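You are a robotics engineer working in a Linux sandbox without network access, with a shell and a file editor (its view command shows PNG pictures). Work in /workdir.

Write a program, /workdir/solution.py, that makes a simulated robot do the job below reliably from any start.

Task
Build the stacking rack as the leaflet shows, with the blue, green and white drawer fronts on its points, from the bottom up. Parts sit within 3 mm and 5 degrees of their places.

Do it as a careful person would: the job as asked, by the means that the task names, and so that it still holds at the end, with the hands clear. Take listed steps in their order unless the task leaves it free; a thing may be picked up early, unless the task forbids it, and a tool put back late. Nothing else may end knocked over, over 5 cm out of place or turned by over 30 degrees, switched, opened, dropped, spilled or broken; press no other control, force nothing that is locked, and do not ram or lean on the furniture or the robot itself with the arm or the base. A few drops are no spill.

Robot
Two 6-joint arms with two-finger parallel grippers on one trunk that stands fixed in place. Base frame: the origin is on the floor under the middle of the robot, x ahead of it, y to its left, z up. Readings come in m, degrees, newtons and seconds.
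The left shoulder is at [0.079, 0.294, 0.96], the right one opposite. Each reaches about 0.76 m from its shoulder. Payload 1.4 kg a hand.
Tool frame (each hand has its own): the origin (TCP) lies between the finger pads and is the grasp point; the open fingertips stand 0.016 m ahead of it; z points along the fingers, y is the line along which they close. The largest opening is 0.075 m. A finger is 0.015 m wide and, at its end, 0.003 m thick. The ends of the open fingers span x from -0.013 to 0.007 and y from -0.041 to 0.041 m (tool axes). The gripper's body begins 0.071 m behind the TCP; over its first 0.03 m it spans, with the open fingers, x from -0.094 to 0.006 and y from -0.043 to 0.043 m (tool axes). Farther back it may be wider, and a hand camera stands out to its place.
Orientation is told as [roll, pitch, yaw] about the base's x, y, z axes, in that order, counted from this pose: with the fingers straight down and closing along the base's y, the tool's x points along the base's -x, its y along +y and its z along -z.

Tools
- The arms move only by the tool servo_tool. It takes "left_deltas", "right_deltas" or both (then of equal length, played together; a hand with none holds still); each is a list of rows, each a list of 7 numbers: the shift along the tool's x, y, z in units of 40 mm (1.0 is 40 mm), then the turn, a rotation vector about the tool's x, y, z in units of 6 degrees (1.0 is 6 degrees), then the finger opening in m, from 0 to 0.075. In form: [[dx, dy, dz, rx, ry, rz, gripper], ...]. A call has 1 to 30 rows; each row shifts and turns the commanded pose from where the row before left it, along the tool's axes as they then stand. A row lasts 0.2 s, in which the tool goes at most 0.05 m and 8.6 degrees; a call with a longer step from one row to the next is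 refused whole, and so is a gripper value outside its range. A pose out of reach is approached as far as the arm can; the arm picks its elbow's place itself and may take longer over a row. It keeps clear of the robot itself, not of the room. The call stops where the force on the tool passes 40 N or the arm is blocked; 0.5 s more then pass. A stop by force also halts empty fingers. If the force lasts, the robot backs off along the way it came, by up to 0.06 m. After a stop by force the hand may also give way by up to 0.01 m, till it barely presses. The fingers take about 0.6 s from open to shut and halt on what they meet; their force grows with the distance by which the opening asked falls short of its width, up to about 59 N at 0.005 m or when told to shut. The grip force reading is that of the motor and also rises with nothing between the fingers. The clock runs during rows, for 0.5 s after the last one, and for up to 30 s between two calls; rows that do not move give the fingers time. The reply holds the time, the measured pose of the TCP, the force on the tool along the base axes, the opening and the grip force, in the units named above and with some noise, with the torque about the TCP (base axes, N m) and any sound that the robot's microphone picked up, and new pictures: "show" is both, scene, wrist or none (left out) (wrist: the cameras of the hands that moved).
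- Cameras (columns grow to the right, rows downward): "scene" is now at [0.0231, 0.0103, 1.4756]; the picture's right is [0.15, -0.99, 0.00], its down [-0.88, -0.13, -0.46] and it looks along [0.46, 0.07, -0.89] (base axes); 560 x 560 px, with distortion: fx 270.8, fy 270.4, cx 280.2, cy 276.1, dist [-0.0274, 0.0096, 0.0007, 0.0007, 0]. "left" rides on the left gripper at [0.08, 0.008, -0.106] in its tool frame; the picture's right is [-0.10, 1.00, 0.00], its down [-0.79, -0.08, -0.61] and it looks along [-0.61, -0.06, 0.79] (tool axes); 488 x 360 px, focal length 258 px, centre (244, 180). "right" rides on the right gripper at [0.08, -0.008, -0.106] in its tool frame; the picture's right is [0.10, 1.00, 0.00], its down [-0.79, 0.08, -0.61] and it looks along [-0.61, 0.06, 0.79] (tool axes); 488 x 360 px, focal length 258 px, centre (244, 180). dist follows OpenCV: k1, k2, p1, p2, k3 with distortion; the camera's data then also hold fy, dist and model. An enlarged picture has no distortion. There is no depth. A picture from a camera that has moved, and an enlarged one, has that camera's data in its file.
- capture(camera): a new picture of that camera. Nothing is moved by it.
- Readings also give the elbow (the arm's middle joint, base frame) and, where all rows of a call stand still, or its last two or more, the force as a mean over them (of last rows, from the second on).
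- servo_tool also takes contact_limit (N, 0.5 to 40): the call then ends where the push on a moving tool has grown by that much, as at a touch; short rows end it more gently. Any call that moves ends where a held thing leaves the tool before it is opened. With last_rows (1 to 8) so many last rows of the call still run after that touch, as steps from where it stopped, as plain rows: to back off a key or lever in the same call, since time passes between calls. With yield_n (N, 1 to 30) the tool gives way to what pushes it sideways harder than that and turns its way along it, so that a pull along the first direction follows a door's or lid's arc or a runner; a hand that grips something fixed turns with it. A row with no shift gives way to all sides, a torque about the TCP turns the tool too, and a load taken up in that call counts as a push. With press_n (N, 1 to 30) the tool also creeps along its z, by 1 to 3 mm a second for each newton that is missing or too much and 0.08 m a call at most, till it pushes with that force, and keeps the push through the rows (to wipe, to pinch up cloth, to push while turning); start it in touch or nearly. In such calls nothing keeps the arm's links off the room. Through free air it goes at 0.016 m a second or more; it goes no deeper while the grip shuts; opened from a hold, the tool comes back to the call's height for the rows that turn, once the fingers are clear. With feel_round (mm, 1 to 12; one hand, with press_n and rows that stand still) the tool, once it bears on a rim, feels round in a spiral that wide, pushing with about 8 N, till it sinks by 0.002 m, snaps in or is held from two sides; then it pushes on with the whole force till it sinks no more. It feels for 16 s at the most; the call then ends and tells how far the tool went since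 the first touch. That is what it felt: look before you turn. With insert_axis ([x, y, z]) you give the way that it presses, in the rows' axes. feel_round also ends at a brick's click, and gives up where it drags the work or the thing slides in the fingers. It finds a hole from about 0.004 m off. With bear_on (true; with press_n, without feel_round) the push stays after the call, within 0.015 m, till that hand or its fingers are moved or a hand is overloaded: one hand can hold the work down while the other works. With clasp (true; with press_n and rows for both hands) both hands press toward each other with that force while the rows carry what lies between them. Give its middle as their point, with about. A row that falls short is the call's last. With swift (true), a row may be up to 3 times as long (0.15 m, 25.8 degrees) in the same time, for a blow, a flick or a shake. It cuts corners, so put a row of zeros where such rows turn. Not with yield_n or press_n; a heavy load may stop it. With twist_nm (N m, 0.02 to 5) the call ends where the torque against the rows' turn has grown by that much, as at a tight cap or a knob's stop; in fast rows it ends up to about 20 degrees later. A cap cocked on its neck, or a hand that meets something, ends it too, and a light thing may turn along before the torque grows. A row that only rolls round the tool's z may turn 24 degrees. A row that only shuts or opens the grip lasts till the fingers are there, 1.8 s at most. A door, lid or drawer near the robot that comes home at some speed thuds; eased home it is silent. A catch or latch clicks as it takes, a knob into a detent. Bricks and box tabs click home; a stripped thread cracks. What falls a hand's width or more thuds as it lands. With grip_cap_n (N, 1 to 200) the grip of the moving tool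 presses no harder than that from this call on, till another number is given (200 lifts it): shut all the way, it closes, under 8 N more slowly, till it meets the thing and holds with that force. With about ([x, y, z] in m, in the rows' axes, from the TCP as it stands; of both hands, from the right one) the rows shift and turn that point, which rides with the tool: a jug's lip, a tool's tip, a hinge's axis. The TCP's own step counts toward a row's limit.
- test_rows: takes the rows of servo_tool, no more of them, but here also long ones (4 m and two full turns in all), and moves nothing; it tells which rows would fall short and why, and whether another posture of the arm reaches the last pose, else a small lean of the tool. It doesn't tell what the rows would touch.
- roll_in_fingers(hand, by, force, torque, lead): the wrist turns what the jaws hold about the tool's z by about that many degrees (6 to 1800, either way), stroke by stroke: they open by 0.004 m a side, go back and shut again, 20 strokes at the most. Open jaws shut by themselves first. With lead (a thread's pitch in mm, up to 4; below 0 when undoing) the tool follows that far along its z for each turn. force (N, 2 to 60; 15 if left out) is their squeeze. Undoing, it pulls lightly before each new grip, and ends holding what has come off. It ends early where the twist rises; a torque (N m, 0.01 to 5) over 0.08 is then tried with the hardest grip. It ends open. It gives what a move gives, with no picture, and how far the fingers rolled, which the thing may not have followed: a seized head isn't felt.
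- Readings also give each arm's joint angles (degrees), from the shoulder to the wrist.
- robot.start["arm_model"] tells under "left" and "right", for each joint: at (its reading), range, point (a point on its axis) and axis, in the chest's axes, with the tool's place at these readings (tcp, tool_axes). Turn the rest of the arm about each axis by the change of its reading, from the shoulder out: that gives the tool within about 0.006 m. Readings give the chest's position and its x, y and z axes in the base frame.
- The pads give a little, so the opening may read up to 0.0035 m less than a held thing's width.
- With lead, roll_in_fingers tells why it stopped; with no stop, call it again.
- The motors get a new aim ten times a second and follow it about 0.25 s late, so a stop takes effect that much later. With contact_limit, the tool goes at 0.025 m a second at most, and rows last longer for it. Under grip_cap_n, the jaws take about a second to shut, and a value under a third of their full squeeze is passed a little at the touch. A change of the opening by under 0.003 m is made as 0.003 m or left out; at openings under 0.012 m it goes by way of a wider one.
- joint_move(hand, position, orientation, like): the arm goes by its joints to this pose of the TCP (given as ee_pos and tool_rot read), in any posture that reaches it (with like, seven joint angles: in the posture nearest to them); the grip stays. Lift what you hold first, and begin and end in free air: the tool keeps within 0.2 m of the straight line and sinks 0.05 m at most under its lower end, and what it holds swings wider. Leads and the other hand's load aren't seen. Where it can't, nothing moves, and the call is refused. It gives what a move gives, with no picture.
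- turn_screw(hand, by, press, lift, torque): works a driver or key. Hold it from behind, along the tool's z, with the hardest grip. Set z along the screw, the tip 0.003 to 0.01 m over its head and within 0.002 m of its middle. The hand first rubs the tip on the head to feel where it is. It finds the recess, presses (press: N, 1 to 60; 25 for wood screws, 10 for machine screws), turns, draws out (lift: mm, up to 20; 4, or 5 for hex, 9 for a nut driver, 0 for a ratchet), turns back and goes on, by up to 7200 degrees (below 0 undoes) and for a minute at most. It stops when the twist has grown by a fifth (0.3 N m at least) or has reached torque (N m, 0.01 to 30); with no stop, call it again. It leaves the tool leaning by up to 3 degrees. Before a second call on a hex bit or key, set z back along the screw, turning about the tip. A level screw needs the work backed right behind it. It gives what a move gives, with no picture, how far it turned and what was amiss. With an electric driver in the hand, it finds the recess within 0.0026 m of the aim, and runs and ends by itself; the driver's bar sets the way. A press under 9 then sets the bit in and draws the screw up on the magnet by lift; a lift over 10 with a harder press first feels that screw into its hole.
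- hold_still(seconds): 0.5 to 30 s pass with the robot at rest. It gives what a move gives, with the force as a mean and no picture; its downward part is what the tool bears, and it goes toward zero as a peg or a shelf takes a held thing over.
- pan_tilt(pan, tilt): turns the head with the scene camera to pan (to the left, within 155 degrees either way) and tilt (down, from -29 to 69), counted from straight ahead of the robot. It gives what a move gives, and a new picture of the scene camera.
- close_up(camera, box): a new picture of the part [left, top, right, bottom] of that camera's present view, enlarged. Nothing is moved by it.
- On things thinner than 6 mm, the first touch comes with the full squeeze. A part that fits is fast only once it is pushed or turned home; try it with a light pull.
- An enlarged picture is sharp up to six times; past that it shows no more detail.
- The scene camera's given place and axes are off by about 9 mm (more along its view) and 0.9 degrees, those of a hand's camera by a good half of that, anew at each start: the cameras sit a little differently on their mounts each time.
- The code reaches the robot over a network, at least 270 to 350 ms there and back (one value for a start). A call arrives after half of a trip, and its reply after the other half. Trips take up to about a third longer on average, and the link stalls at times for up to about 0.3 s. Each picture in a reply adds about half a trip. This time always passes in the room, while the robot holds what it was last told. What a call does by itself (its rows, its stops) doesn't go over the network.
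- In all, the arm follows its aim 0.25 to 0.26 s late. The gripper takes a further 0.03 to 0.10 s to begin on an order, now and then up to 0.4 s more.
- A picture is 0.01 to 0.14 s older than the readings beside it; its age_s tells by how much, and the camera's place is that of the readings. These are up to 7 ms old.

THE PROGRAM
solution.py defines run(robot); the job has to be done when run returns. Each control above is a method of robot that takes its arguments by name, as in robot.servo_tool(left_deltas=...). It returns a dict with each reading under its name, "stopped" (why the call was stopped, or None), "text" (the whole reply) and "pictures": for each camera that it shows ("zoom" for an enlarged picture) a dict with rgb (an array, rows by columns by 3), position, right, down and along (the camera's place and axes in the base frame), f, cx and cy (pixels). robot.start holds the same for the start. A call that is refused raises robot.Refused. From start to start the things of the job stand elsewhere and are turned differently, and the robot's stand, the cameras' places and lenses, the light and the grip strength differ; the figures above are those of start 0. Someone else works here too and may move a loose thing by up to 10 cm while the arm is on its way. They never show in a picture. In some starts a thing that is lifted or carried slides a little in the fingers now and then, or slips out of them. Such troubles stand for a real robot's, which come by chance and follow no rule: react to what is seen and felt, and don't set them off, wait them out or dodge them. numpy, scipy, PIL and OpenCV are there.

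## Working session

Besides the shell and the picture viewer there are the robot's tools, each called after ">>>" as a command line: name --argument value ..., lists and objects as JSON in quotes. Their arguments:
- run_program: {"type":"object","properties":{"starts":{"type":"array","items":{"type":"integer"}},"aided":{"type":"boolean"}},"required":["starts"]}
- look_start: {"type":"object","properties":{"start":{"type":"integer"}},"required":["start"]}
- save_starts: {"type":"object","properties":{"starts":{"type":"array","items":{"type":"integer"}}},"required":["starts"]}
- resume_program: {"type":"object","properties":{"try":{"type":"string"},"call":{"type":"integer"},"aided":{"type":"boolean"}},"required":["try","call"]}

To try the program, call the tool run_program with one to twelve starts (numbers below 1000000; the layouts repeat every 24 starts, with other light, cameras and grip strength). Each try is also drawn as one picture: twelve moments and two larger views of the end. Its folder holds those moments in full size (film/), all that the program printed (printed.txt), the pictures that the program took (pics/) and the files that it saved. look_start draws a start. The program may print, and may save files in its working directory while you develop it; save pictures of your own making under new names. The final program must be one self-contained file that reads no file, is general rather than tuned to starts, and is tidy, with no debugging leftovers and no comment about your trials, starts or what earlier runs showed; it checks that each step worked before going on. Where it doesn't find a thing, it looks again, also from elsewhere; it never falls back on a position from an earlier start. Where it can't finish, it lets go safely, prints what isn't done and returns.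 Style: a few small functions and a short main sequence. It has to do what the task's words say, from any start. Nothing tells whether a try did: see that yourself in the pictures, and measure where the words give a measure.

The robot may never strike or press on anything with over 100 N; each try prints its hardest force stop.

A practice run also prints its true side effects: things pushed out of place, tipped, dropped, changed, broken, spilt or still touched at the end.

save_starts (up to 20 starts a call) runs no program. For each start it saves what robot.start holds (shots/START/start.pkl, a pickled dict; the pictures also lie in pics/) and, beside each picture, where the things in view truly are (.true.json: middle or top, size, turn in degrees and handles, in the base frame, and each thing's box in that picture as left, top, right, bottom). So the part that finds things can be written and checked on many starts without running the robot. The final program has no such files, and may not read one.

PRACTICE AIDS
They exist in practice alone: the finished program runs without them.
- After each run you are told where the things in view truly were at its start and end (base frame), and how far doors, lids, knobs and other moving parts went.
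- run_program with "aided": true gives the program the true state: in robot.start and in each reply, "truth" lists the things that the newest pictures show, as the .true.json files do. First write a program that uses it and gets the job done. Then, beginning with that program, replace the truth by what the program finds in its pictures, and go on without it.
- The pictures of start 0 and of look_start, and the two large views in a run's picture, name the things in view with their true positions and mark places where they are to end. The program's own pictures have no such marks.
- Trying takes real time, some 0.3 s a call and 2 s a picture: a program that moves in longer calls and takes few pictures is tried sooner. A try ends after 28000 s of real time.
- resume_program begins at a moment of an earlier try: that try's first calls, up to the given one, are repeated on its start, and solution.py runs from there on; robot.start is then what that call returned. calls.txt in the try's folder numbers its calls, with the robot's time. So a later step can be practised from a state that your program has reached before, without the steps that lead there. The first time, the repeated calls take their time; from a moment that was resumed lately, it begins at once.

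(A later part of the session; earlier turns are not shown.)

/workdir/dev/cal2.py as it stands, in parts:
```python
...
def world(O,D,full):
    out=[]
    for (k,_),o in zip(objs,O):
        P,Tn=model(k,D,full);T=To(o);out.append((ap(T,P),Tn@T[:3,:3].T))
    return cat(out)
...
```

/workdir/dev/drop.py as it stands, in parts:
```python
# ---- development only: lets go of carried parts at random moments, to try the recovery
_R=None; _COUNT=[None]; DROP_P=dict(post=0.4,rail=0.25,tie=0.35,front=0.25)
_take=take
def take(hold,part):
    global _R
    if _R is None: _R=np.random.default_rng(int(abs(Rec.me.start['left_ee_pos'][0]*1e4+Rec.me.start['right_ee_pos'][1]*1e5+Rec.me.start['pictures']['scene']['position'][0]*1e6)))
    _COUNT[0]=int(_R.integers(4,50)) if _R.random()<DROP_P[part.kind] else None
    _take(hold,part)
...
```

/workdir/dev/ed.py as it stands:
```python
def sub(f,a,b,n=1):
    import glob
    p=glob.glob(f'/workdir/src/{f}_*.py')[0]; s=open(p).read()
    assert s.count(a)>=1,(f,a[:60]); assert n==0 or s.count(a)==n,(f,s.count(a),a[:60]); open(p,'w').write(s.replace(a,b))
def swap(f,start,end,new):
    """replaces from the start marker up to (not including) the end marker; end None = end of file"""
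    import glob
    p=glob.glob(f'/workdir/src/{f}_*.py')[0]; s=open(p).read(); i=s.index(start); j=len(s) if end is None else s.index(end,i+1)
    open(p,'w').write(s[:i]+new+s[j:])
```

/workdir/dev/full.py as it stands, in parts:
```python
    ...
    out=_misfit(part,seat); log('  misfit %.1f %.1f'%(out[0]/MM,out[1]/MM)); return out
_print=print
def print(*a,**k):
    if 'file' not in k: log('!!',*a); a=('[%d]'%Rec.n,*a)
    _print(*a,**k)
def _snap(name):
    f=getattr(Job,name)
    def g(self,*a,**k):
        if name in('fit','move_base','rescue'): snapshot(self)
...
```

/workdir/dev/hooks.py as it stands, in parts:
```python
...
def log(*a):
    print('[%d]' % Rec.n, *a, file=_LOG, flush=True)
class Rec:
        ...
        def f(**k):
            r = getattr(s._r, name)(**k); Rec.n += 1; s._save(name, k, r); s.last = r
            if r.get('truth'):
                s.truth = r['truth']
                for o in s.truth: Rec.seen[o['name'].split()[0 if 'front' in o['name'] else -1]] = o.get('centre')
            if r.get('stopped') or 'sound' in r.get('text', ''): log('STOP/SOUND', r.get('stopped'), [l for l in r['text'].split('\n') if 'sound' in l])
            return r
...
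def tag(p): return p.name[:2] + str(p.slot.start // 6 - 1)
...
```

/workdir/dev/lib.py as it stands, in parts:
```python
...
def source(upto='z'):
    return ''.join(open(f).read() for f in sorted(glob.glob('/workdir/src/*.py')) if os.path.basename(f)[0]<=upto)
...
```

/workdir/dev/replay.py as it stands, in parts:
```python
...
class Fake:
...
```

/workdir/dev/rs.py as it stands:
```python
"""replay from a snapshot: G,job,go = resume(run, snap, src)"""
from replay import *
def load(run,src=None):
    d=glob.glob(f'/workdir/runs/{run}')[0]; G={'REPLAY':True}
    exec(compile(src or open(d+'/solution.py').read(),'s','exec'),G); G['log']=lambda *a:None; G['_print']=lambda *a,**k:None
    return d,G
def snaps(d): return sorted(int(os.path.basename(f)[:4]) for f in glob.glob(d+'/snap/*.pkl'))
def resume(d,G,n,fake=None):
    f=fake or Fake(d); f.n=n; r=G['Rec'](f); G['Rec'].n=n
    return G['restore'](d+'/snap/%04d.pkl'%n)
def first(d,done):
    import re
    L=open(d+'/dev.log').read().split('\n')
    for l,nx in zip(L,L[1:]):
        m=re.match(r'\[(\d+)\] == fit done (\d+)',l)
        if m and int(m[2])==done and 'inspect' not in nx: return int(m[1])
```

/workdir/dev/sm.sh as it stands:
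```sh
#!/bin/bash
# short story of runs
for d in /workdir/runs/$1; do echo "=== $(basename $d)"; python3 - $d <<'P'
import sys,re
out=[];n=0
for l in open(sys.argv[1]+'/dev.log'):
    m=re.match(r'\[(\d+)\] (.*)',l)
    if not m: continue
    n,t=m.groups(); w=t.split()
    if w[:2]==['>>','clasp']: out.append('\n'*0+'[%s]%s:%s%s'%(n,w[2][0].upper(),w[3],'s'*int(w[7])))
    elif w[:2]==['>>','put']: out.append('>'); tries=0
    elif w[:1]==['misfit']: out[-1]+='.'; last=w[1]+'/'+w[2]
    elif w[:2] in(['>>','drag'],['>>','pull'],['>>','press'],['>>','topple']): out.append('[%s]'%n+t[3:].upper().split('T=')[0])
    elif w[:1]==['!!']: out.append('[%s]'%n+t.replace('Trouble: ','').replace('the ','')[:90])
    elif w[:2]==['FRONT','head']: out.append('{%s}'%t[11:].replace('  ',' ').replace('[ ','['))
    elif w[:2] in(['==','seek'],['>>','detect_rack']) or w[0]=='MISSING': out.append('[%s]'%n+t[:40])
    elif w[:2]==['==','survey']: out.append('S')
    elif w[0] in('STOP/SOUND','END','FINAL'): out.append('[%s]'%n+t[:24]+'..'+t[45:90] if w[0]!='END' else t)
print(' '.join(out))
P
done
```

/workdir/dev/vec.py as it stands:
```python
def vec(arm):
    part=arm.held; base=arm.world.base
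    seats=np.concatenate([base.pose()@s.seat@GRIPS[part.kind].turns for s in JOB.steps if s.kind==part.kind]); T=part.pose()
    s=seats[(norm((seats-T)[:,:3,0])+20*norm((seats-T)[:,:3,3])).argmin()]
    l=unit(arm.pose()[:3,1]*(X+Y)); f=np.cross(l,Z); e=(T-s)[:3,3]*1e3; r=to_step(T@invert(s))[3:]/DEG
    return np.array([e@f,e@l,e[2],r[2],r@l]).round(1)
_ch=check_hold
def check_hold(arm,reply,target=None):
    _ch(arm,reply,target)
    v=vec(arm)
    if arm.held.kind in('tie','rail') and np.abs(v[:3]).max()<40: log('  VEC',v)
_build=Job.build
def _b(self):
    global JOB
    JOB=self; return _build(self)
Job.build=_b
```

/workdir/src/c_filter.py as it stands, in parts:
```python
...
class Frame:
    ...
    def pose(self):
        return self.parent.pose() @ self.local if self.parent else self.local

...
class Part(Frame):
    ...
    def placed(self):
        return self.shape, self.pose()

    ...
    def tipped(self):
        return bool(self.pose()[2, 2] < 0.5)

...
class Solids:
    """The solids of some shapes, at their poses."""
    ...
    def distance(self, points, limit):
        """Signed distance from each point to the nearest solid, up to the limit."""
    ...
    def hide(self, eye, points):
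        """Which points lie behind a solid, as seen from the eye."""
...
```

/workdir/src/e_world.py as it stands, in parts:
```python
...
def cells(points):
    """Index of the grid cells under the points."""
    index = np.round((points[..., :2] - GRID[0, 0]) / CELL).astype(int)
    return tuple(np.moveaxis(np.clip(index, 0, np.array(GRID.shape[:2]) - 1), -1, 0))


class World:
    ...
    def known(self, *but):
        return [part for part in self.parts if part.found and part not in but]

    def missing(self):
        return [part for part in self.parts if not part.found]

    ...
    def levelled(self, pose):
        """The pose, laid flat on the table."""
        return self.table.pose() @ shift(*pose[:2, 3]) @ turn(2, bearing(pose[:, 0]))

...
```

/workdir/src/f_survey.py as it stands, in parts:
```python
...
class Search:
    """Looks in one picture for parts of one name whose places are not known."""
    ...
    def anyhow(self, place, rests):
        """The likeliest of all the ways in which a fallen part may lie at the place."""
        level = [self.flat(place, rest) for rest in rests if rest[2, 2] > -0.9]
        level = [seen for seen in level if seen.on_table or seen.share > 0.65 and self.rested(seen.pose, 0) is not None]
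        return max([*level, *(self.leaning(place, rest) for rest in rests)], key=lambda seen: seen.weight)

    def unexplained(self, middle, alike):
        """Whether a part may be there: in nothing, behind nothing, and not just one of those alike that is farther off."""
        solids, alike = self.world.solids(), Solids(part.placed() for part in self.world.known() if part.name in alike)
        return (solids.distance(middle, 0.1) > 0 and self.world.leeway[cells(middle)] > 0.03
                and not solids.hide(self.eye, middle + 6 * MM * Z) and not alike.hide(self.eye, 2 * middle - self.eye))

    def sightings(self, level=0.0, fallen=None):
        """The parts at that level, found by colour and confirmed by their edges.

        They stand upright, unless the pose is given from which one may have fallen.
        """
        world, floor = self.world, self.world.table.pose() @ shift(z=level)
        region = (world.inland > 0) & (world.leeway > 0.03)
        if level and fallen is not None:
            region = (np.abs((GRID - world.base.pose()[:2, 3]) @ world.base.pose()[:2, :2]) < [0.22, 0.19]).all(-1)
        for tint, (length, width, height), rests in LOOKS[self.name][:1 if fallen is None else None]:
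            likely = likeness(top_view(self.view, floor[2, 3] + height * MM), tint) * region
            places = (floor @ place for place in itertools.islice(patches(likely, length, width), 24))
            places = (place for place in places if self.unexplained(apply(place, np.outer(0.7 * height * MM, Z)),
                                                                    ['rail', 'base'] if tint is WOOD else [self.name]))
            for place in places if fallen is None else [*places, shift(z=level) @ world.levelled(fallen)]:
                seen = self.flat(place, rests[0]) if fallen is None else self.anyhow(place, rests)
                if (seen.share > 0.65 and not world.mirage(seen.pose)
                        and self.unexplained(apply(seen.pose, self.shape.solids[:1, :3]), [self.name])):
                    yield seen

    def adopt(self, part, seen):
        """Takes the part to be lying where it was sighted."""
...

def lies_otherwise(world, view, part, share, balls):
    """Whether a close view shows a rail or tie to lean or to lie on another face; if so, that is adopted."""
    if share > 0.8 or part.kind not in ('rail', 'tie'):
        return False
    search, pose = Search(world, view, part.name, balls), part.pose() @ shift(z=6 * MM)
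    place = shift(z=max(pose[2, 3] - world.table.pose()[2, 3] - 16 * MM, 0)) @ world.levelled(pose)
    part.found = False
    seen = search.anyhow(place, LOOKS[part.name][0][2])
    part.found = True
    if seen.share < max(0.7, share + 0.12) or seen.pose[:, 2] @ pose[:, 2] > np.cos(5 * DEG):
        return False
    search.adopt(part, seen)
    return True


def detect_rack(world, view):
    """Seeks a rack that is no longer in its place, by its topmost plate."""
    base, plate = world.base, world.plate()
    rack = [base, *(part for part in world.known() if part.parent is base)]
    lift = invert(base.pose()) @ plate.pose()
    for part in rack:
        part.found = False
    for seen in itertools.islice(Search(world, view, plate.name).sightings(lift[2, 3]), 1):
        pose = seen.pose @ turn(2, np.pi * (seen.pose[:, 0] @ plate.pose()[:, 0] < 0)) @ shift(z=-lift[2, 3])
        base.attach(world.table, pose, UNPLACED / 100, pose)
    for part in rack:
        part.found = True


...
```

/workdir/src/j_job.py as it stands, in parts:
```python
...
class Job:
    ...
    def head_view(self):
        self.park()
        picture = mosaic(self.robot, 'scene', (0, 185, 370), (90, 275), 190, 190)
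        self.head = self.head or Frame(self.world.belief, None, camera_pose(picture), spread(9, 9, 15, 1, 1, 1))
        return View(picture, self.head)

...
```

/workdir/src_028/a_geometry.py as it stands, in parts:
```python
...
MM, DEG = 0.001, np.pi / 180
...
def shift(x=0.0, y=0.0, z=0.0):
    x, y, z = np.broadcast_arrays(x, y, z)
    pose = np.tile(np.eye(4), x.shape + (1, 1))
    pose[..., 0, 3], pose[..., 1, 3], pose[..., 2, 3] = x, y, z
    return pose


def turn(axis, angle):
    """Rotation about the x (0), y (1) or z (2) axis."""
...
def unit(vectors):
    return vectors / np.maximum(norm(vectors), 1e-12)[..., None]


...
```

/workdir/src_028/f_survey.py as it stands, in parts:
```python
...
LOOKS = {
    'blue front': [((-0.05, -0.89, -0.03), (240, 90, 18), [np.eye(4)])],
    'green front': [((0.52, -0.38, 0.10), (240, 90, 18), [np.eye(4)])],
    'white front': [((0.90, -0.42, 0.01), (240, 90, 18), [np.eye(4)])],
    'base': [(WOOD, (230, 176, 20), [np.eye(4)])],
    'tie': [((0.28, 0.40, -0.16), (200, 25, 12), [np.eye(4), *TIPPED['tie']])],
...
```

```bash
cd /workdir/dev; cat > e_tmp.py <<'P'
from ed import *
swap('f','    def unexplained','    def sightings','''    def unexplained(self, middle, alike):
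        """Whether a part may be there: in nothing, behind nothing, and not just one of those alike that is farther off."""
        solids, alike = self.world.solids(), Solids(part.placed() for part in self.world.known() if part.name in alike)
        ray = middle + np.outer(np.arange(0, 0.3, 3 * MM), unit(middle - self.eye))
        first = (solids.distance(ray, 0.01) < 0).argmax()
        return (solids.distance(middle, 0.01) > 0 and alike.distance(ray[first], 0.01) > 0
                and self.world.leeway[cells(middle)] > 0.03 and not solids.hide(self.eye, middle + 6 * MM * Z))

''')
swap('f','def lies_otherwise','def detect_rack','''def lies_otherwise(world, view, part, share, balls):
    """Whether a close view shows a long part to lean or to lie on another face; if so, that is adopted."""
    if share > 0.8 or not (part.kind in ('rail', 'tie') or part.tipped()):
        return False
    search = Search(world, view, part.name, balls)
    middle = part.pose() @ shift(*part.shape.solids[0, :3]) @ turn(1, np.pi / 2 * (part.kind == 'post'))
    place = shift(z=max(middle[2, 3] - world.table.pose()[2, 3] - 16 * MM, 0)) @ world.levelled(middle)
    part.found = False
    seen = search.anyhow(place, LOOKS[part.name][-1][2])
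    part.found = True
    if seen.share < max(0.7, share + 0.12) or seen.pose[:, 2] @ part.pose()[:, 2] > np.cos(5 * DEG):
        return False
    search.adopt(part, seen)
    return True


''')
P
python3 e_tmp.py; python3 six3.py 8 11 | cut -c1-110
python3 - <<'P'
s=open('full.py').read()
s=s.replace("""    if 'file' not in k: log('!!',*a); a=('[%d]'%Rec.n,*a)
""","""    if 'file' not in k:
        log('!!',*a)
        if a in _SAID[-3:] or 'test drop' in str(a): return
        _SAID.append(a); a=('[%d]'%Rec.n,*(str(x).replace('Trouble: ','')[:70] for x in a))
""").replace("_print=print\n","_print=print; _SAID=[]\n")
s+='''
_adopt=Search.adopt
def _ad(me,p,s):
    _adopt(me,p,s)
    if Rec.n>20: log('>> ADOPT',tag(p),'%.2f/%.0f'%(s.share,s.weight),'table' if s.on_table else 'flat' if s.flat else 'lean',p.pose()[:3,3].round(3),'tilt %.0f'%np.degrees(np.arccos(p.pose()[2,2].clip(-1,1))))
Search.adopt=_ad
'''
open('full.py','w').write(s)
s=open('drop.py').read()
s=s.replace("DROP_P=dict(post=0.4,rail=0.25,tie=0.35,front=0.25)","DROP_P=dict(post=0.15,rail=0.35,tie=0.35,front=0.2)").replace("if _R.random()<DROP_P[part.kind] else None","if _R.random()<DROP_P[part.kind] and not part.tipped() else None").replace("integers(4,50)","integers(8,42)")
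open('drop.py','w').write(s)
s=open('sm.sh').read()
s=s.replace("    elif w[:1]==['!!']:","    elif w[:2]==['>>','ADOPT']: out.append('<%s>'%re.sub(r' +',' ',t[9:]))\n    elif 'test drop' in t: pass\n    elif w[:1]==['!!']:")
open('sm.sh','w').write(s)
P
grep -n "_say('put'" full.py; python3 build.py hooks.py full.py vec.py drop.py; ls /workdir/shots | head -30 | tr '\n' ' '; ls /workdir/dev/{t1,t2,t3,t4,tb,tb2,tb3,sim}.py; head -30 sim.py
```

```text
028*195 351 11.0s
     ra11 not found
     po14 not found
028*192 555 3.4s
     ra9 0.94/40  astray [0.43 0.22 0.92] tilt 1/0 err [ 0. -1.  1.] pick 0.0 cost 0.4 left pitch 19 w26 spot 
8:_say('put',lambda arm,frame,seat,*a,**k:'%s %s'%(tag(arm.held),(frame.pose()@seat)[:3,3].round(3)))
0 1 10 11 2 3 4 5 6 7 8 9 /workdir/dev/sim.py
/workdir/dev/t1.py
/workdir/dev/t2.py
/workdir/dev/t3.py
/workdir/dev/t4.py
/workdir/dev/tb.py
/workdir/dev/tb2.py
/workdir/dev/tb3.py
from off import *
import re
import traceback
def one(G,job,name,pic=True):
    G['EVENTS'].clear(); G['NCALL'][0]=0; ims=[]; t=time.process_time(); G['print']=lambda *a:G['EVENTS'].append('!!'+str(a[0]))
    class R: Refused=KeyError
    job.robot=R; rep=job.repeat
    def repeat(move,*a):
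        try: rep(move,*a)
        finally:
            if pic and (move.__name__=='move_base' or move.__name__=='rescue' and sum(s.done() for s in job.steps)==2): ims.append(draw(G,job.world,[] if job.site is None else [(job.base,job.site)]))
    job.repeat=repeat; ok='OK'
    try: job.build()
    except G['Trouble'] as e: ok='FAIL'
    print(name,ok,'%.0fs'%(time.process_time()-t),sum(s.done() for s in job.steps),'relays',G['EVENTS'].count('>table'),' '.join(e for e in G['EVENTS'] if not re.match(r'.:(po|bl|gr|wh|ra)..?\(0\..\)',e))[:600],flush=True)
    ims.append(draw(G,job.world)); return ims
if __name__=='__main__':
    G=env('fake.py','dbgroute.py'); ims=[]
    for i in map(int,sys.argv[1:]): pickle.dump(one(G,layout(G,i),i),open(f'/tmp/sim{i}.pkl','wb'))
```

```bash
cd /workdir/dev; cat > t6.py <<'P'
from rs import *
src=source()+open('hooks.py').read()
for d in sorted(glob.glob('/workdir/runs/'+sys.argv[1])):
    d,G=load(os.path.basename(d),src); f=Fake(d); job=G['Job'](f); w=job.world; t0=time.time()
    f.pan_tilt(pan=12,tilt=57); f.n=next(i for i,c in enumerate(f.calls) if c[0]=='close_up')-1; job.park=lambda *a:None
    view=job.head_view(); G['take_stock'](w,view,[n for n in G['LOOKS'] if n!='post'])
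    for _ in range(3): G['map_table'](w,view); G['take_stock'](w,view,G['LOOKS'])
    print(d[-3:],[p.name for p in w.missing()],'%.0fs'%(time.time()-t0),end=' | ')
P
python3 t6.py '027*'
```

```text
168 [] 6s | 169 [] 5s | 170 [] 6s | 171 [] 6s | 172 [] 5s | 173 ['post'] 7s | 174 [] 6s | 175 [] 6s | 176 [] 6s | 177 [] 6s | 178 [] 5s | 179 [] 6s | 
```

```bash
cd /workdir/dev; grep -n -m2 -E "seek|MISSING" /workdir/runs/027*173/dev.log; ls -la /workdir/solution.py
```

```text
11:[30] == seek done 0
-rw-r--r-- 1 agent agent 118952 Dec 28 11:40 /workdir/solution.py
```

>>> run_program --starts '[216,217,218,219,220,221,222,223]' --aided true

```text
start 216: the program ran to its end; ended at 1754 s after 734 calls; force stops 0; side effects: none; picture: runs/029_start216/film.png
truly, at the start (base frame, m): rack base middle [0.588, 0.299, 0.764], turned -93.0 degrees; pointed rail middle [0.446, 0.032, 0.751], turned 77.0 degrees; pointed rail middle [0.564, -0.056, 0.751], turned -94.0 degrees; blue slab front middle [0.524, 0.576, 0.761], turned -86.0 degrees; rack post middle [0.37, -0.079, 0.785], turned -122.0 degrees; rack post middle [0.426, -0.055, 0.785], turned -61.0 degrees; rack post middle [0.517, -0.158, 0.785], turned -93.0 degrees; rack post middle [0.627, -0.151, 0.785], turned -101.0 degrees; pointed rail middle [0.486, 0.101, 0.751], turned -90.0 degrees; pointed rail middle [0.446, -0.306, 0.751], turned 77.0 degrees; green slab front middle [0.655, 0.57, 0.761], turned -85.0 degrees; rack post middle [0.404, -0.132, 0.785], turned -107.0 degrees; rack post middle [0.465, -0.166, 0.785], turned -115.0 degrees; rack post middle [0.507, -0.206, 0.785], turned -89.0 degrees; rack post middle [0.653, -0.212, 0.785], turned -54.0 degrees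; pointed rail middle [0.765, 0.176, 0.751], turned 44.0 degrees
truly, at the end (base frame, m): rack base middle [0.497, 0.274, 0.764], turned -140.0 degrees; pointed rail middle [0.433, 0.218, 0.771], turned 40.0 degrees; pointed rail middle [0.563, 0.329, 0.845], turned -140.0 degrees; blue slab front middle [0.497, 0.274, 0.803], turned -140.0 degrees; rack post middle [0.521, 0.378, 0.817], turned 17.0 degrees; rack post middle [0.604, 0.28, 0.891], turned 169.0 degrees; rack post middle [0.474, 0.17, 0.891], turned -57.0 degrees; pointed rail middle [0.562, 0.329, 0.771], turned -140.0 degrees; pointed rail middle [0.563, 0.328, 0.919], turned 40.0 degrees; green slab front middle [0.498, 0.274, 0.877], turned -140.0 degrees; rack post middle [0.474, 0.17, 0.817], turned -107.0 degrees; rack post middle [0.391, 0.267, 0.817], turned 3.0 degrees; rack post middle [0.522, 0.378, 0.891], turned 46.0 degrees; rack post middle [0.392, 0.267, 0.891], turned 43.0 degrees; pointed rail middle [0.433, 0.219, 0.919], turned 40.0 degrees; pointed rail middle [0.433, 0.219, 0.845], turned 40.0 degrees
[485] the post cannot be brought to its place as it is held.
[734] The rack is built.

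start 217: the program ran to its end; ended at 1612 s after 667 calls; force stops 0; side effects: none; picture: runs/029_start217/film.png
truly, at the start (base frame, m): rack base middle [0.511, 0.203, 0.764], turned -97.0 degrees; pointed rail middle [0.293, -0.057, 0.751], turned 139.0 degrees; pointed rail middle [0.404, -0.068, 0.751], turned -3.0 degrees; blue slab front middle [0.429, 0.494, 0.761], turned -91.0 degrees; rack post middle [0.303, -0.165, 0.785], turned -85.0 degrees; rack post middle [0.386, -0.187, 0.785], turned -84.0 degrees; rack post middle [0.559, -0.199, 0.785], turned -91.0 degrees; rack post middle [0.475, -0.213, 0.785], turned -57.0 degrees; pointed rail middle [0.522, -0.346, 0.751], turned 36.0 degrees; pointed rail middle [0.473, -0.036, 0.751], turned -2.0 degrees; green slab front middle [0.579, 0.534, 0.761], turned -91.0 degrees; rack post middle [0.259, -0.22, 0.785], turned -106.0 degrees; rack post middle [0.314, -0.286, 0.785], turned -72.0 degrees; rack post middle [0.373, -0.289, 0.785], turned -110.0 degrees; rack post middle [0.4, -0.242, 0.785], turned -75.0 degrees; pointed rail middle [0.531, -0.071, 0.751], turned 175.0 degrees
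truly, at the end (base frame, m): rack base middle [0.43, 0.178, 0.764], turned -62.0 degrees; pointed rail middle [0.39, 0.252, 0.771], turned -62.0 degrees; pointed rail middle [0.47, 0.102, 0.771], turned 118.0 degrees; blue slab front middle [0.43, 0.176, 0.803], turned -62.0 degrees; rack post middle [0.333, 0.223, 0.817], turned -132.0 degrees; rack post middle [0.413, 0.073, 0.891], turned -78.0 degrees; rack post middle [0.413, 0.073, 0.817], turned -43.0 degrees; pointed rail middle [0.47, 0.103, 0.919], turned 118.0 degrees; pointed rail middle [0.47, 0.102, 0.845], turned 118.0 degrees; green slab front middle [0.43, 0.177, 0.877], turned -62.0 degrees; rack post middle [0.446, 0.283, 0.891], turned 45.0 degrees; rack post middle [0.334, 0.223, 0.891], turned 25.0 degrees; rack post middle [0.527, 0.133, 0.891], turned 15.0 degrees; pointed rail middle [0.39, 0.253, 0.845], turned 118.0 degrees; pointed rail middle [0.257, 0.417, 0.768], turned 121.0 degrees; white slab front middle [0.277, 0.495, 0.761], turned -91.0 degrees
[33] the tie is not where it was expected.
[577] the fingers missed the rail.
[587] the rail lies otherwise than it seemed.
[608] the rail is not where it was expected.
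[666] Giving up: the work makes no headway.
[667] Not fitted: rail, white front, tie, tie.

start 218: the program ran to its end; ended at 1629 s after 704 calls; force stops 0; side effects: none; picture: runs/029_start218/film.png
truly, at the start (base frame, m): rack base middle [0.51, 0.265, 0.764], turned -91.0 degrees; pointed rail middle [0.337, -0.011, 0.751], turned -1.0 degrees; pointed rail middle [0.441, 0.049, 0.751], turned 13.0 degrees; blue slab front middle [0.472, 0.554, 0.761], turned -89.0 degrees; rack post middle [0.451, -0.067, 0.785], turned -107.0 degrees; rack post middle [0.376, -0.139, 0.785], turned -107.0 degrees; rack post middle [0.46, -0.132, 0.785], turned -86.0 degrees; rack post middle [0.602, -0.062, 0.785], turned -119.0 degrees; pointed rail middle [0.702, 0.044, 0.751], turned -6.0 degrees; pointed rail middle [0.503, 0.033, 0.751], turned 2.0 degrees; green slab front middle [0.623, 0.575, 0.761], turned -86.0 degrees; rack post middle [0.297, -0.127, 0.785], turned -103.0 degrees; rack post middle [0.426, -0.243, 0.785], turned -69.0 degrees; rack post middle [0.626, -0.135, 0.785], turned -101.0 degrees; rack post middle [0.536, -0.208, 0.785], turned -67.0 degrees; pointed rail middle [0.613, 0.054, 0.751], turned -1.0 degrees
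truly, at the end (base frame, m): rack base middle [0.477, 0.33, 0.764], turned -126.0 degrees; pointed rail middle [0.527, 0.399, 0.845], turned 54.0 degrees; pointed rail middle [0.428, 0.262, 0.771], turned 54.0 degrees; blue slab front middle [0.477, 0.329, 0.803], turned -126.0 degrees; rack post middle [0.476, 0.437, 0.817], turned 52.0 degrees; rack post middle [0.48, 0.224, 0.817], turned -84.0 degrees; rack post middle [0.376, 0.299, 0.817], turned -9.0 degrees; rack post middle [0.579, 0.362, 0.891], turned -126.0 degrees; pointed rail middle [0.428, 0.261, 0.919], turned 54.0 degrees; pointed rail middle [0.527, 0.399, 0.771], turned 54.0 degrees; green slab front middle [0.477, 0.331, 0.877], turned -126.0 degrees; rack post middle [0.476, 0.436, 0.891], turned 90.0 degrees; rack post middle [0.479, 0.224, 0.891], turned -63.0 degrees; rack post middle [0.376, 0.298, 0.891], turned -55.0 degrees; pointed rail middle [0.528, 0.399, 0.919], turned 54.0 degrees; pointed rail middle [0.428, 0.262, 0.845], turned 54.0 degrees
[456] the green front has been shifted.
[704] The rack is built.

start 219: the program ran to its end; ended at 891 s after 428 calls; force stops 0; side effects: none; picture: runs/029_start219/film.png
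truly, at the start (base frame, m): rack base middle [0.495, 0.3, 0.764], turned -90.0 degrees; pointed rail middle [0.356, 0.051, 0.751], turned 19.0 degrees; pointed rail middle [0.286, -0.004, 0.751], turned 1.0 degrees; blue slab front middle [0.479, 0.636, 0.761], turned -87.0 degrees; rack post middle [0.344, -0.107, 0.785], turned -118.0 degrees; rack post middle [0.446, -0.108, 0.785], turned -99.0 degrees; rack post middle [0.509, -0.094, 0.785], turned -107.0 degrees; rack post middle [0.558, -0.102, 0.785], turned -77.0 degrees; pointed rail middle [0.457, 0.013, 0.751], turned 156.0 degrees; pointed rail middle [0.75, 0.241, 0.751], turned -112.0 degrees; green slab front middle [0.62, 0.657, 0.761], turned -101.0 degrees; rack post middle [0.35, -0.172, 0.785], turned -80.0 degrees; rack post middle [0.491, -0.198, 0.785], turned -86.0 degrees; rack post middle [0.618, -0.15, 0.785], turned -67.0 degrees; rack post middle [0.569, -0.163, 0.785], turned -77.0 degrees; pointed rail middle [0.549, 0.037, 0.751], turned 169.0 degrees
truly, at the end (base frame, m): rack base middle [0.495, 0.3, 0.764], turned -90.0 degrees; pointed rail middle [0.356, 0.051, 0.751], turned 19.0 degrees; pointed rail middle [0.286, -0.004, 0.751], turned 1.0 degrees; blue slab front middle [0.479, 0.636, 0.761], turned -87.0 degrees; rack post middle [0.344, -0.107, 0.785], turned -118.0 degrees; rack post middle [0.446, -0.108, 0.785], turned -99.0 degrees; rack post middle [0.509, -0.094, 0.785], turned -107.0 degrees; rack post middle [0.558, -0.102, 0.785], turned -77.0 degrees; pointed rail middle [0.457, 0.013, 0.751], turned 156.0 degrees; pointed rail middle [0.75, 0.241, 0.751], turned -112.0 degrees; green slab front middle [0.62, 0.657, 0.761], turned -101.0 degrees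; rack post middle [0.35, -0.172, 0.785], turned -80.0 degrees; rack post middle [0.491, -0.198, 0.785], turned -86.0 degrees; rack post middle [0.618, -0.15, 0.785], turned -67.0 degrees; rack post middle [0.569, -0.163, 0.785], turned -77.0 degrees; pointed rail middle [0.549, 0.037, 0.751], turned 169.0 degrees
[24] the left arm has no clear path.
  return _nanquantile_unchecked(
  return np.nanmean(a, axis, out=out, keepdims=keepdims)
[426] Giving up: the work makes no headway.
[428] Not fitted: rail, rail, blue front, post, post, post, post, rail, rail

start 220: the program ran to its end; ended at 1485 s after 642 calls; force stops 0; side effects: none; picture: runs/029_start220/film.png
truly, at the start (base frame, m): rack base middle [0.57, 0.265, 0.764], turned 2.0 degrees; pointed rail middle [0.325, 0.021, 0.751], turned 6.0 degrees; pointed rail middle [0.396, 0.04, 0.751], turned 1.0 degrees; blue slab front middle [0.472, 0.659, 0.761], turned -87.0 degrees; rack post middle [0.339, -0.092, 0.785], turned -86.0 degrees; rack post middle [0.407, -0.104, 0.785], turned -94.0 degrees; rack post middle [0.544, 0.013, 0.785], turned -88.0 degrees; rack post middle [0.59, 0.027, 0.785], turned -115.0 degrees; pointed rail middle [0.452, -0.004, 0.751], turned -2.0 degrees; pointed rail middle [0.5, 0.018, 0.751], turned -2.0 degrees; green slab front middle [0.615, 0.641, 0.761], turned -74.0 degrees; rack post middle [0.364, -0.19, 0.785], turned -90.0 degrees; rack post middle [0.41, -0.195, 0.785], turned -115.0 degrees; rack post middle [0.537, -0.095, 0.785], turned -100.0 degrees; rack post middle [0.496, -0.166, 0.785], turned -94.0 degrees; pointed rail middle [0.739, 0.093, 0.751], turned -130.0 degrees
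truly, at the end (base frame, m): rack base middle [0.486, 0.265, 0.764], turned 37.0 degrees; pointed rail middle [0.419, 0.214, 0.771], turned 37.0 degrees; blue slab front middle [0.486, 0.266, 0.803], turned -143.0 degrees; rack post middle [0.457, 0.163, 0.817], turned -67.0 degrees; rack post middle [0.593, 0.265, 0.891], turned -135.0 degrees; pointed rail middle [0.419, 0.214, 0.845], turned 37.0 degrees; green slab front middle [0.486, 0.266, 0.877], turned -144.0 degrees; rack post middle [0.38, 0.265, 0.817], turned 22.0 degrees; rack post middle [0.516, 0.367, 0.891], turned 30.0 degrees; rack post middle [0.457, 0.163, 0.891], turned -105.0 degrees; rack post middle [0.38, 0.265, 0.891], turned 32.0 degrees; pointed rail middle [0.555, 0.317, 0.919], turned -143.0 degrees; pointed rail middle [0.419, 0.214, 0.919], turned -143.0 degrees; white slab front middle [0.487, 0.265, 0.951], turned -142.0 degrees; tie bar middle [0.525, 0.214, 0.926], turned -143.0 degrees; tie bar middle [0.448, 0.316, 0.926], turned 37.0 degrees
[642] The rack is built.

start 221: the program ran to its end; ended at 2568 s after 1119 calls; force stops 0; side effects: dry post on the floor; picture: runs/029_start221/film.png
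truly, at the start (base frame, m): rack base middle [0.502, 0.299, 0.764], turned -92.0 degrees; pointed rail middle [0.316, 0.012, 0.751], turned 18.0 degrees; pointed rail middle [0.398, 0.024, 0.751], turned -4.0 degrees; blue slab front middle [0.492, 0.664, 0.761], turned -102.0 degrees; rack post middle [0.349, -0.108, 0.785], turned -88.0 degrees; rack post middle [0.481, -0.046, 0.785], turned -100.0 degrees; rack post middle [0.43, -0.092, 0.785], turned -75.0 degrees; rack post middle [0.549, -0.1, 0.785], turned -105.0 degrees; pointed rail middle [0.549, 0.082, 0.751], turned 29.0 degrees; pointed rail middle [0.352, -0.157, 0.751], turned 84.0 degrees; green slab front middle [0.642, 0.654, 0.761], turned -85.0 degrees; rack post middle [0.412, -0.208, 0.785], turned -87.0 degrees; rack post middle [0.487, -0.208, 0.785], turned -86.0 degrees; rack post middle [0.494, -0.118, 0.785], turned -58.0 degrees; rack post middle [0.573, -0.148, 0.785], turned -115.0 degrees; pointed rail middle [0.761, 0.082, 0.751], turned -65.0 degrees
truly, at the end (base frame, m): rack base middle [0.469, 0.364, 0.764], turned -128.0 degrees; pointed rail middle [0.416, 0.298, 0.771], turned 52.0 degrees; pointed rail middle [0.522, 0.431, 0.771], turned 52.0 degrees; blue slab front middle [0.469, 0.363, 0.803], turned -128.0 degrees; rack post middle [0.572, 0.392, 0.817], turned -75.0 degrees; rack post middle [0.467, 0.258, 0.817], turned -103.0 degrees; rack post middle [0.471, 0.471, 0.817], turned 80.0 degrees; rack post middle [0.572, 0.391, 0.891], turned -109.0 degrees; pointed rail middle [0.521, 0.431, 0.845], turned 52.0 degrees; pointed rail middle [0.417, 0.297, 0.845], turned 52.0 degrees; green slab front middle [0.469, 0.364, 0.877], turned -128.0 degrees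; rack post middle [0.366, 0.337, 0.817], turned 54.0 degrees; rack post middle [0.471, 0.47, 0.891], turned 62.0 degrees; rack post middle [0.467, 0.258, 0.891], turned -119.0 degrees; pointed rail middle [0.761, 0.082, 0.751], turned -65.0 degrees; pointed rail middle [0.751, 0.236, 0.751], turned -30.0 degrees
[257] the blue front is not where it was expected.
[282] the fingers missed the blue front.
  return _nanquantile_unchecked(
  return np.nanmean(a, axis, out=out, keepdims=keepdims)
[920] a post was not to be seen.
[1037] the post is not where it was expected.
[1107] a post is out of reach.
[1119] Giving up: the work makes no headway.
[1119] Not fitted: green front, post, rail, rail, white front, tie, tie.

start 222: the program ran to its end; ended at 1650 s after 718 calls; force stops 0; side effects: none; picture: runs/029_start222/film.png
truly, at the start (base frame, m): rack base middle [0.547, 0.224, 0.764], turned -89.0 degrees; pointed rail middle [0.362, 0.011, 0.751], turned -9.0 degrees; pointed rail middle [0.397, -0.354, 0.751], turned 127.0 degrees; blue slab front middle [0.513, 0.502, 0.761], turned -90.0 degrees; rack post middle [0.366, -0.168, 0.785], turned -110.0 degrees; rack post middle [0.551, -0.073, 0.785], turned -117.0 degrees; rack post middle [0.629, -0.059, 0.785], turned -122.0 degrees; rack post middle [0.717, -0.099, 0.785], turned -56.0 degrees; pointed rail middle [0.456, -0.027, 0.751], turned 27.0 degrees; pointed rail middle [0.673, 0.19, 0.751], turned -174.0 degrees; green slab front middle [0.635, 0.485, 0.761], turned -82.0 degrees; rack post middle [0.341, -0.256, 0.785], turned -92.0 degrees; rack post middle [0.483, -0.254, 0.785], turned -104.0 degrees; rack post middle [0.536, -0.207, 0.785], turned -102.0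 degrees; rack post middle [0.742, -0.221, 0.785], turned -80.0 degrees; pointed rail middle [0.639, 0.008, 0.751], turned -77.0 degrees
truly, at the end (base frame, m): rack base middle [0.526, 0.174, 0.764], turned -61.0 degrees; pointed rail middle [0.568, 0.1, 0.845], turned 119.0 degrees; pointed rail middle [0.567, 0.1, 0.919], turned 119.0 degrees; blue slab front middle [0.526, 0.174, 0.803], turned 119.0 degrees; rack post middle [0.623, 0.13, 0.891], turned -59.0 degrees; rack post middle [0.542, 0.279, 0.891], turned 107.0 degrees; pointed rail middle [0.486, 0.249, 0.771], turned 119.0 degrees; pointed rail middle [0.567, 0.099, 0.771], turned -61.0 degrees; green slab front middle [0.527, 0.174, 0.877], turned -61.0 degrees; rack post middle [0.43, 0.218, 0.817], turned -122.0 degrees; rack post middle [0.512, 0.069, 0.891], turned -42.0 degrees; rack post middle [0.511, 0.069, 0.817], turned -87.0 degrees; rack post middle [0.43, 0.218, 0.891], turned -17.0 degrees; pointed rail middle [0.486, 0.249, 0.845], turned -61.0 degrees; pointed rail middle [0.486, 0.249, 0.919], turned -61.0 degrees; white slab front middle [0.528, 0.174, 0.951], turned -63.0 degrees
[688] the tie is not where it was expected.
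[718] The rack is built.

start 223: the program ran to its end; ended at 1338 s after 584 calls; force stops 0; side effects: none; picture: runs/029_start223/film.png
truly, at the start (base frame, m): rack base middle [0.498, 0.26, 0.764], turned 88.0 degrees; pointed rail middle [0.313, 0.093, 0.751], turned -5.0 degrees; pointed rail middle [0.375, 0.05, 0.751], turned 2.0 degrees; blue slab front middle [0.472, 0.613, 0.761], turned -91.0 degrees; rack post middle [0.325, -0.106, 0.785], turned -80.0 degrees; rack post middle [0.371, -0.072, 0.785], turned -82.0 degrees; rack post middle [0.482, -0.1, 0.785], turned -104.0 degrees; rack post middle [0.524, -0.096, 0.785], turned -80.0 degrees; pointed rail middle [0.442, 0.04, 0.751], turned 0.0 degrees; pointed rail middle [0.477, -0.228, 0.751], turned 97.0 degrees; green slab front middle [0.591, 0.658, 0.761], turned -89.0 degrees; rack post middle [0.38, -0.15, 0.785], turned -98.0 degrees; rack post middle [0.316, -0.174, 0.785], turned -101.0 degrees; rack post middle [0.592, -0.072, 0.785], turned -103.0 degrees; rack post middle [0.502, -0.161, 0.785], turned -106.0 degrees; pointed rail middle [0.554, 0.059, 0.751], turned -116.0 degrees
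truly, at the end (base frame, m): rack base middle [0.466, 0.324, 0.764], turned 54.0 degrees; pointed rail middle [0.416, 0.255, 0.845], turned -126.0 degrees; pointed rail middle [0.416, 0.255, 0.771], turned 54.0 degrees; blue slab front middle [0.466, 0.325, 0.803], turned -126.0 degrees; rack post middle [0.465, 0.43, 0.817], turned -94.0 degrees; rack post middle [0.568, 0.355, 0.891], turned -123.0 degrees; rack post middle [0.465, 0.43, 0.891], turned 110.0 degrees; pointed rail middle [0.517, 0.392, 0.771], turned 54.0 degrees; pointed rail middle [0.516, 0.393, 0.919], turned 54.0 degrees; green slab front middle [0.466, 0.325, 0.877], turned -127.0 degrees; rack post middle [0.364, 0.293, 0.817], turned -86.0 degrees; rack post middle [0.468, 0.217, 0.817], turned -76.0 degrees; rack post middle [0.364, 0.292, 0.891], turned 3.0 degrees; rack post middle [0.467, 0.217, 0.891], turned -91.0 degrees; pointed rail middle [0.517, 0.392, 0.845], turned -126.0 degrees; pointed rail middle [0.416, 0.255, 0.919], turned 54.0 degrees
[37] the left arm fell short: stopped in row 8 (left hand): the held thing 
[584] The rack is built.
```

```bash
cd /workdir; cp -r src src_029; ls; wc -l src/*; cd dev; cat sm.sh lg.sh mf.sh; ./sm.sh '029*219'
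```

```text
dev
lay
pics
runs
shots
solution.py
src
src_017
src_019
src_021
src_023
src_027
src_028
src_029
start0
v
   141 src/a_geometry.py
   101 src/b_shapes.py
   149 src/c_filter.py
   126 src/d_vision.py
   137 src/e_world.py
   258 src/f_survey.py
   243 src/g_arm.py
   270 src/h_plan.py
   246 src/i_hands.py
   474 src/j_job.py
  2145 total
#!/bin/bash
# short story of runs
for d in /workdir/runs/$1; do echo "=== $(basename $d)"; python3 - $d <<'P'
import sys,re
out=[];n=0
for l in open(sys.argv[1]+'/dev.log'):
    m=re.match(r'\[(\d+)\] (.*)',l)
    if not m: continue
    n,t=m.groups(); w=t.split()
    if w[:2]==['>>','clasp']: out.append('\n'*0+'[%s]%s:%s%s'%(n,w[2][0].upper(),w[3],'s'*int(w[7])))
    elif w[:2]==['>>','put']: out.append('>'); tries=0
    elif w[:1]==['misfit']: out[-1]+='.'; last=w[1]+'/'+w[2]
    elif w[:2] in(['>>','drag'],['>>','pull'],['>>','press'],['>>','topple']): out.append('[%s]'%n+t[3:].upper().split('T=')[0])
    elif w[:2]==['>>','ADOPT']: out.append('<%s>'%re.sub(r' +',' ',t[9:]))
    elif 'test drop' in t: pass
    elif w[:1]==['!!']: out.append('[%s]'%n+t.replace('Trouble: ','').replace('the ','')[:90])
    elif w[:2]==['FRONT','head']: out.append('{%s}'%t[11:].replace('  ',' ').replace('[ ','['))
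    elif w[:2] in(['==','seek'],['>>','detect_rack']) or w[0]=='MISSING': out.append('[%s]'%n+t[:40])
    elif w[:2]==['==','survey']: out.append('S')
    elif w[0] in('STOP/SOUND','END','FINAL'): out.append('[%s]'%n+t[:24]+'..'+t[45:90] if w[0]!='END' else t)
print(' '.join(out))
P
done
#!/bin/bash
# lg.sh RUN from to [width]: compact log
awk -F'[][]' -v a=$2 -v b=$3 '$2>=a && $2<=b' /workdir/runs/$1/dev.log | sed 's/inhand/ih/; s/  */ /g' | cut -c1-${4:-150}
#!/bin/bash
# mf.sh RUN from to: misfits only
awk -F'[][]' -v a=$2 -v b=$3 '$2>=a && $2<=b' /workdir/runs/$1/dev.log | grep -v " see " | sed 's/  */ /g; s/ misfit //' | cut -c1-110 | tr '\n' ' '; echo
=== 029_start219
[24]!! left arm has no clear path. S <ra11 0.72/29 table [0.38 0.06 0.74] tilt 0> [33]== seek done 0 [124]MISSING ba0 [147]!! left arm has no clear path. S [156]MISSING ba0 [178]!! left arm has no clear path. S [187]MISSING ba0 [209]!! left arm has no clear path. S [218]MISSING ba0 [240]!! left arm has no clear path. S [249]MISSING ba0 [271]!! left arm has no clear path. S [280]MISSING ba0 [302]!! left arm has no clear path. S [311]MISSING ba0 [333]!! left arm has no clear path. S [342]MISSING ba0 [364]!! left arm has no clear path. S [373]MISSING ba0 [395]!! left arm has no clear path. S [404]MISSING ba0 [426]!! left arm has no clear path. [426]!! Giving up: work makes no headway. [428]!! Not fitted: rail, rail, blue front, post, post, post, post, rail, rail, green front, po END calls 428 cpu 106
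```

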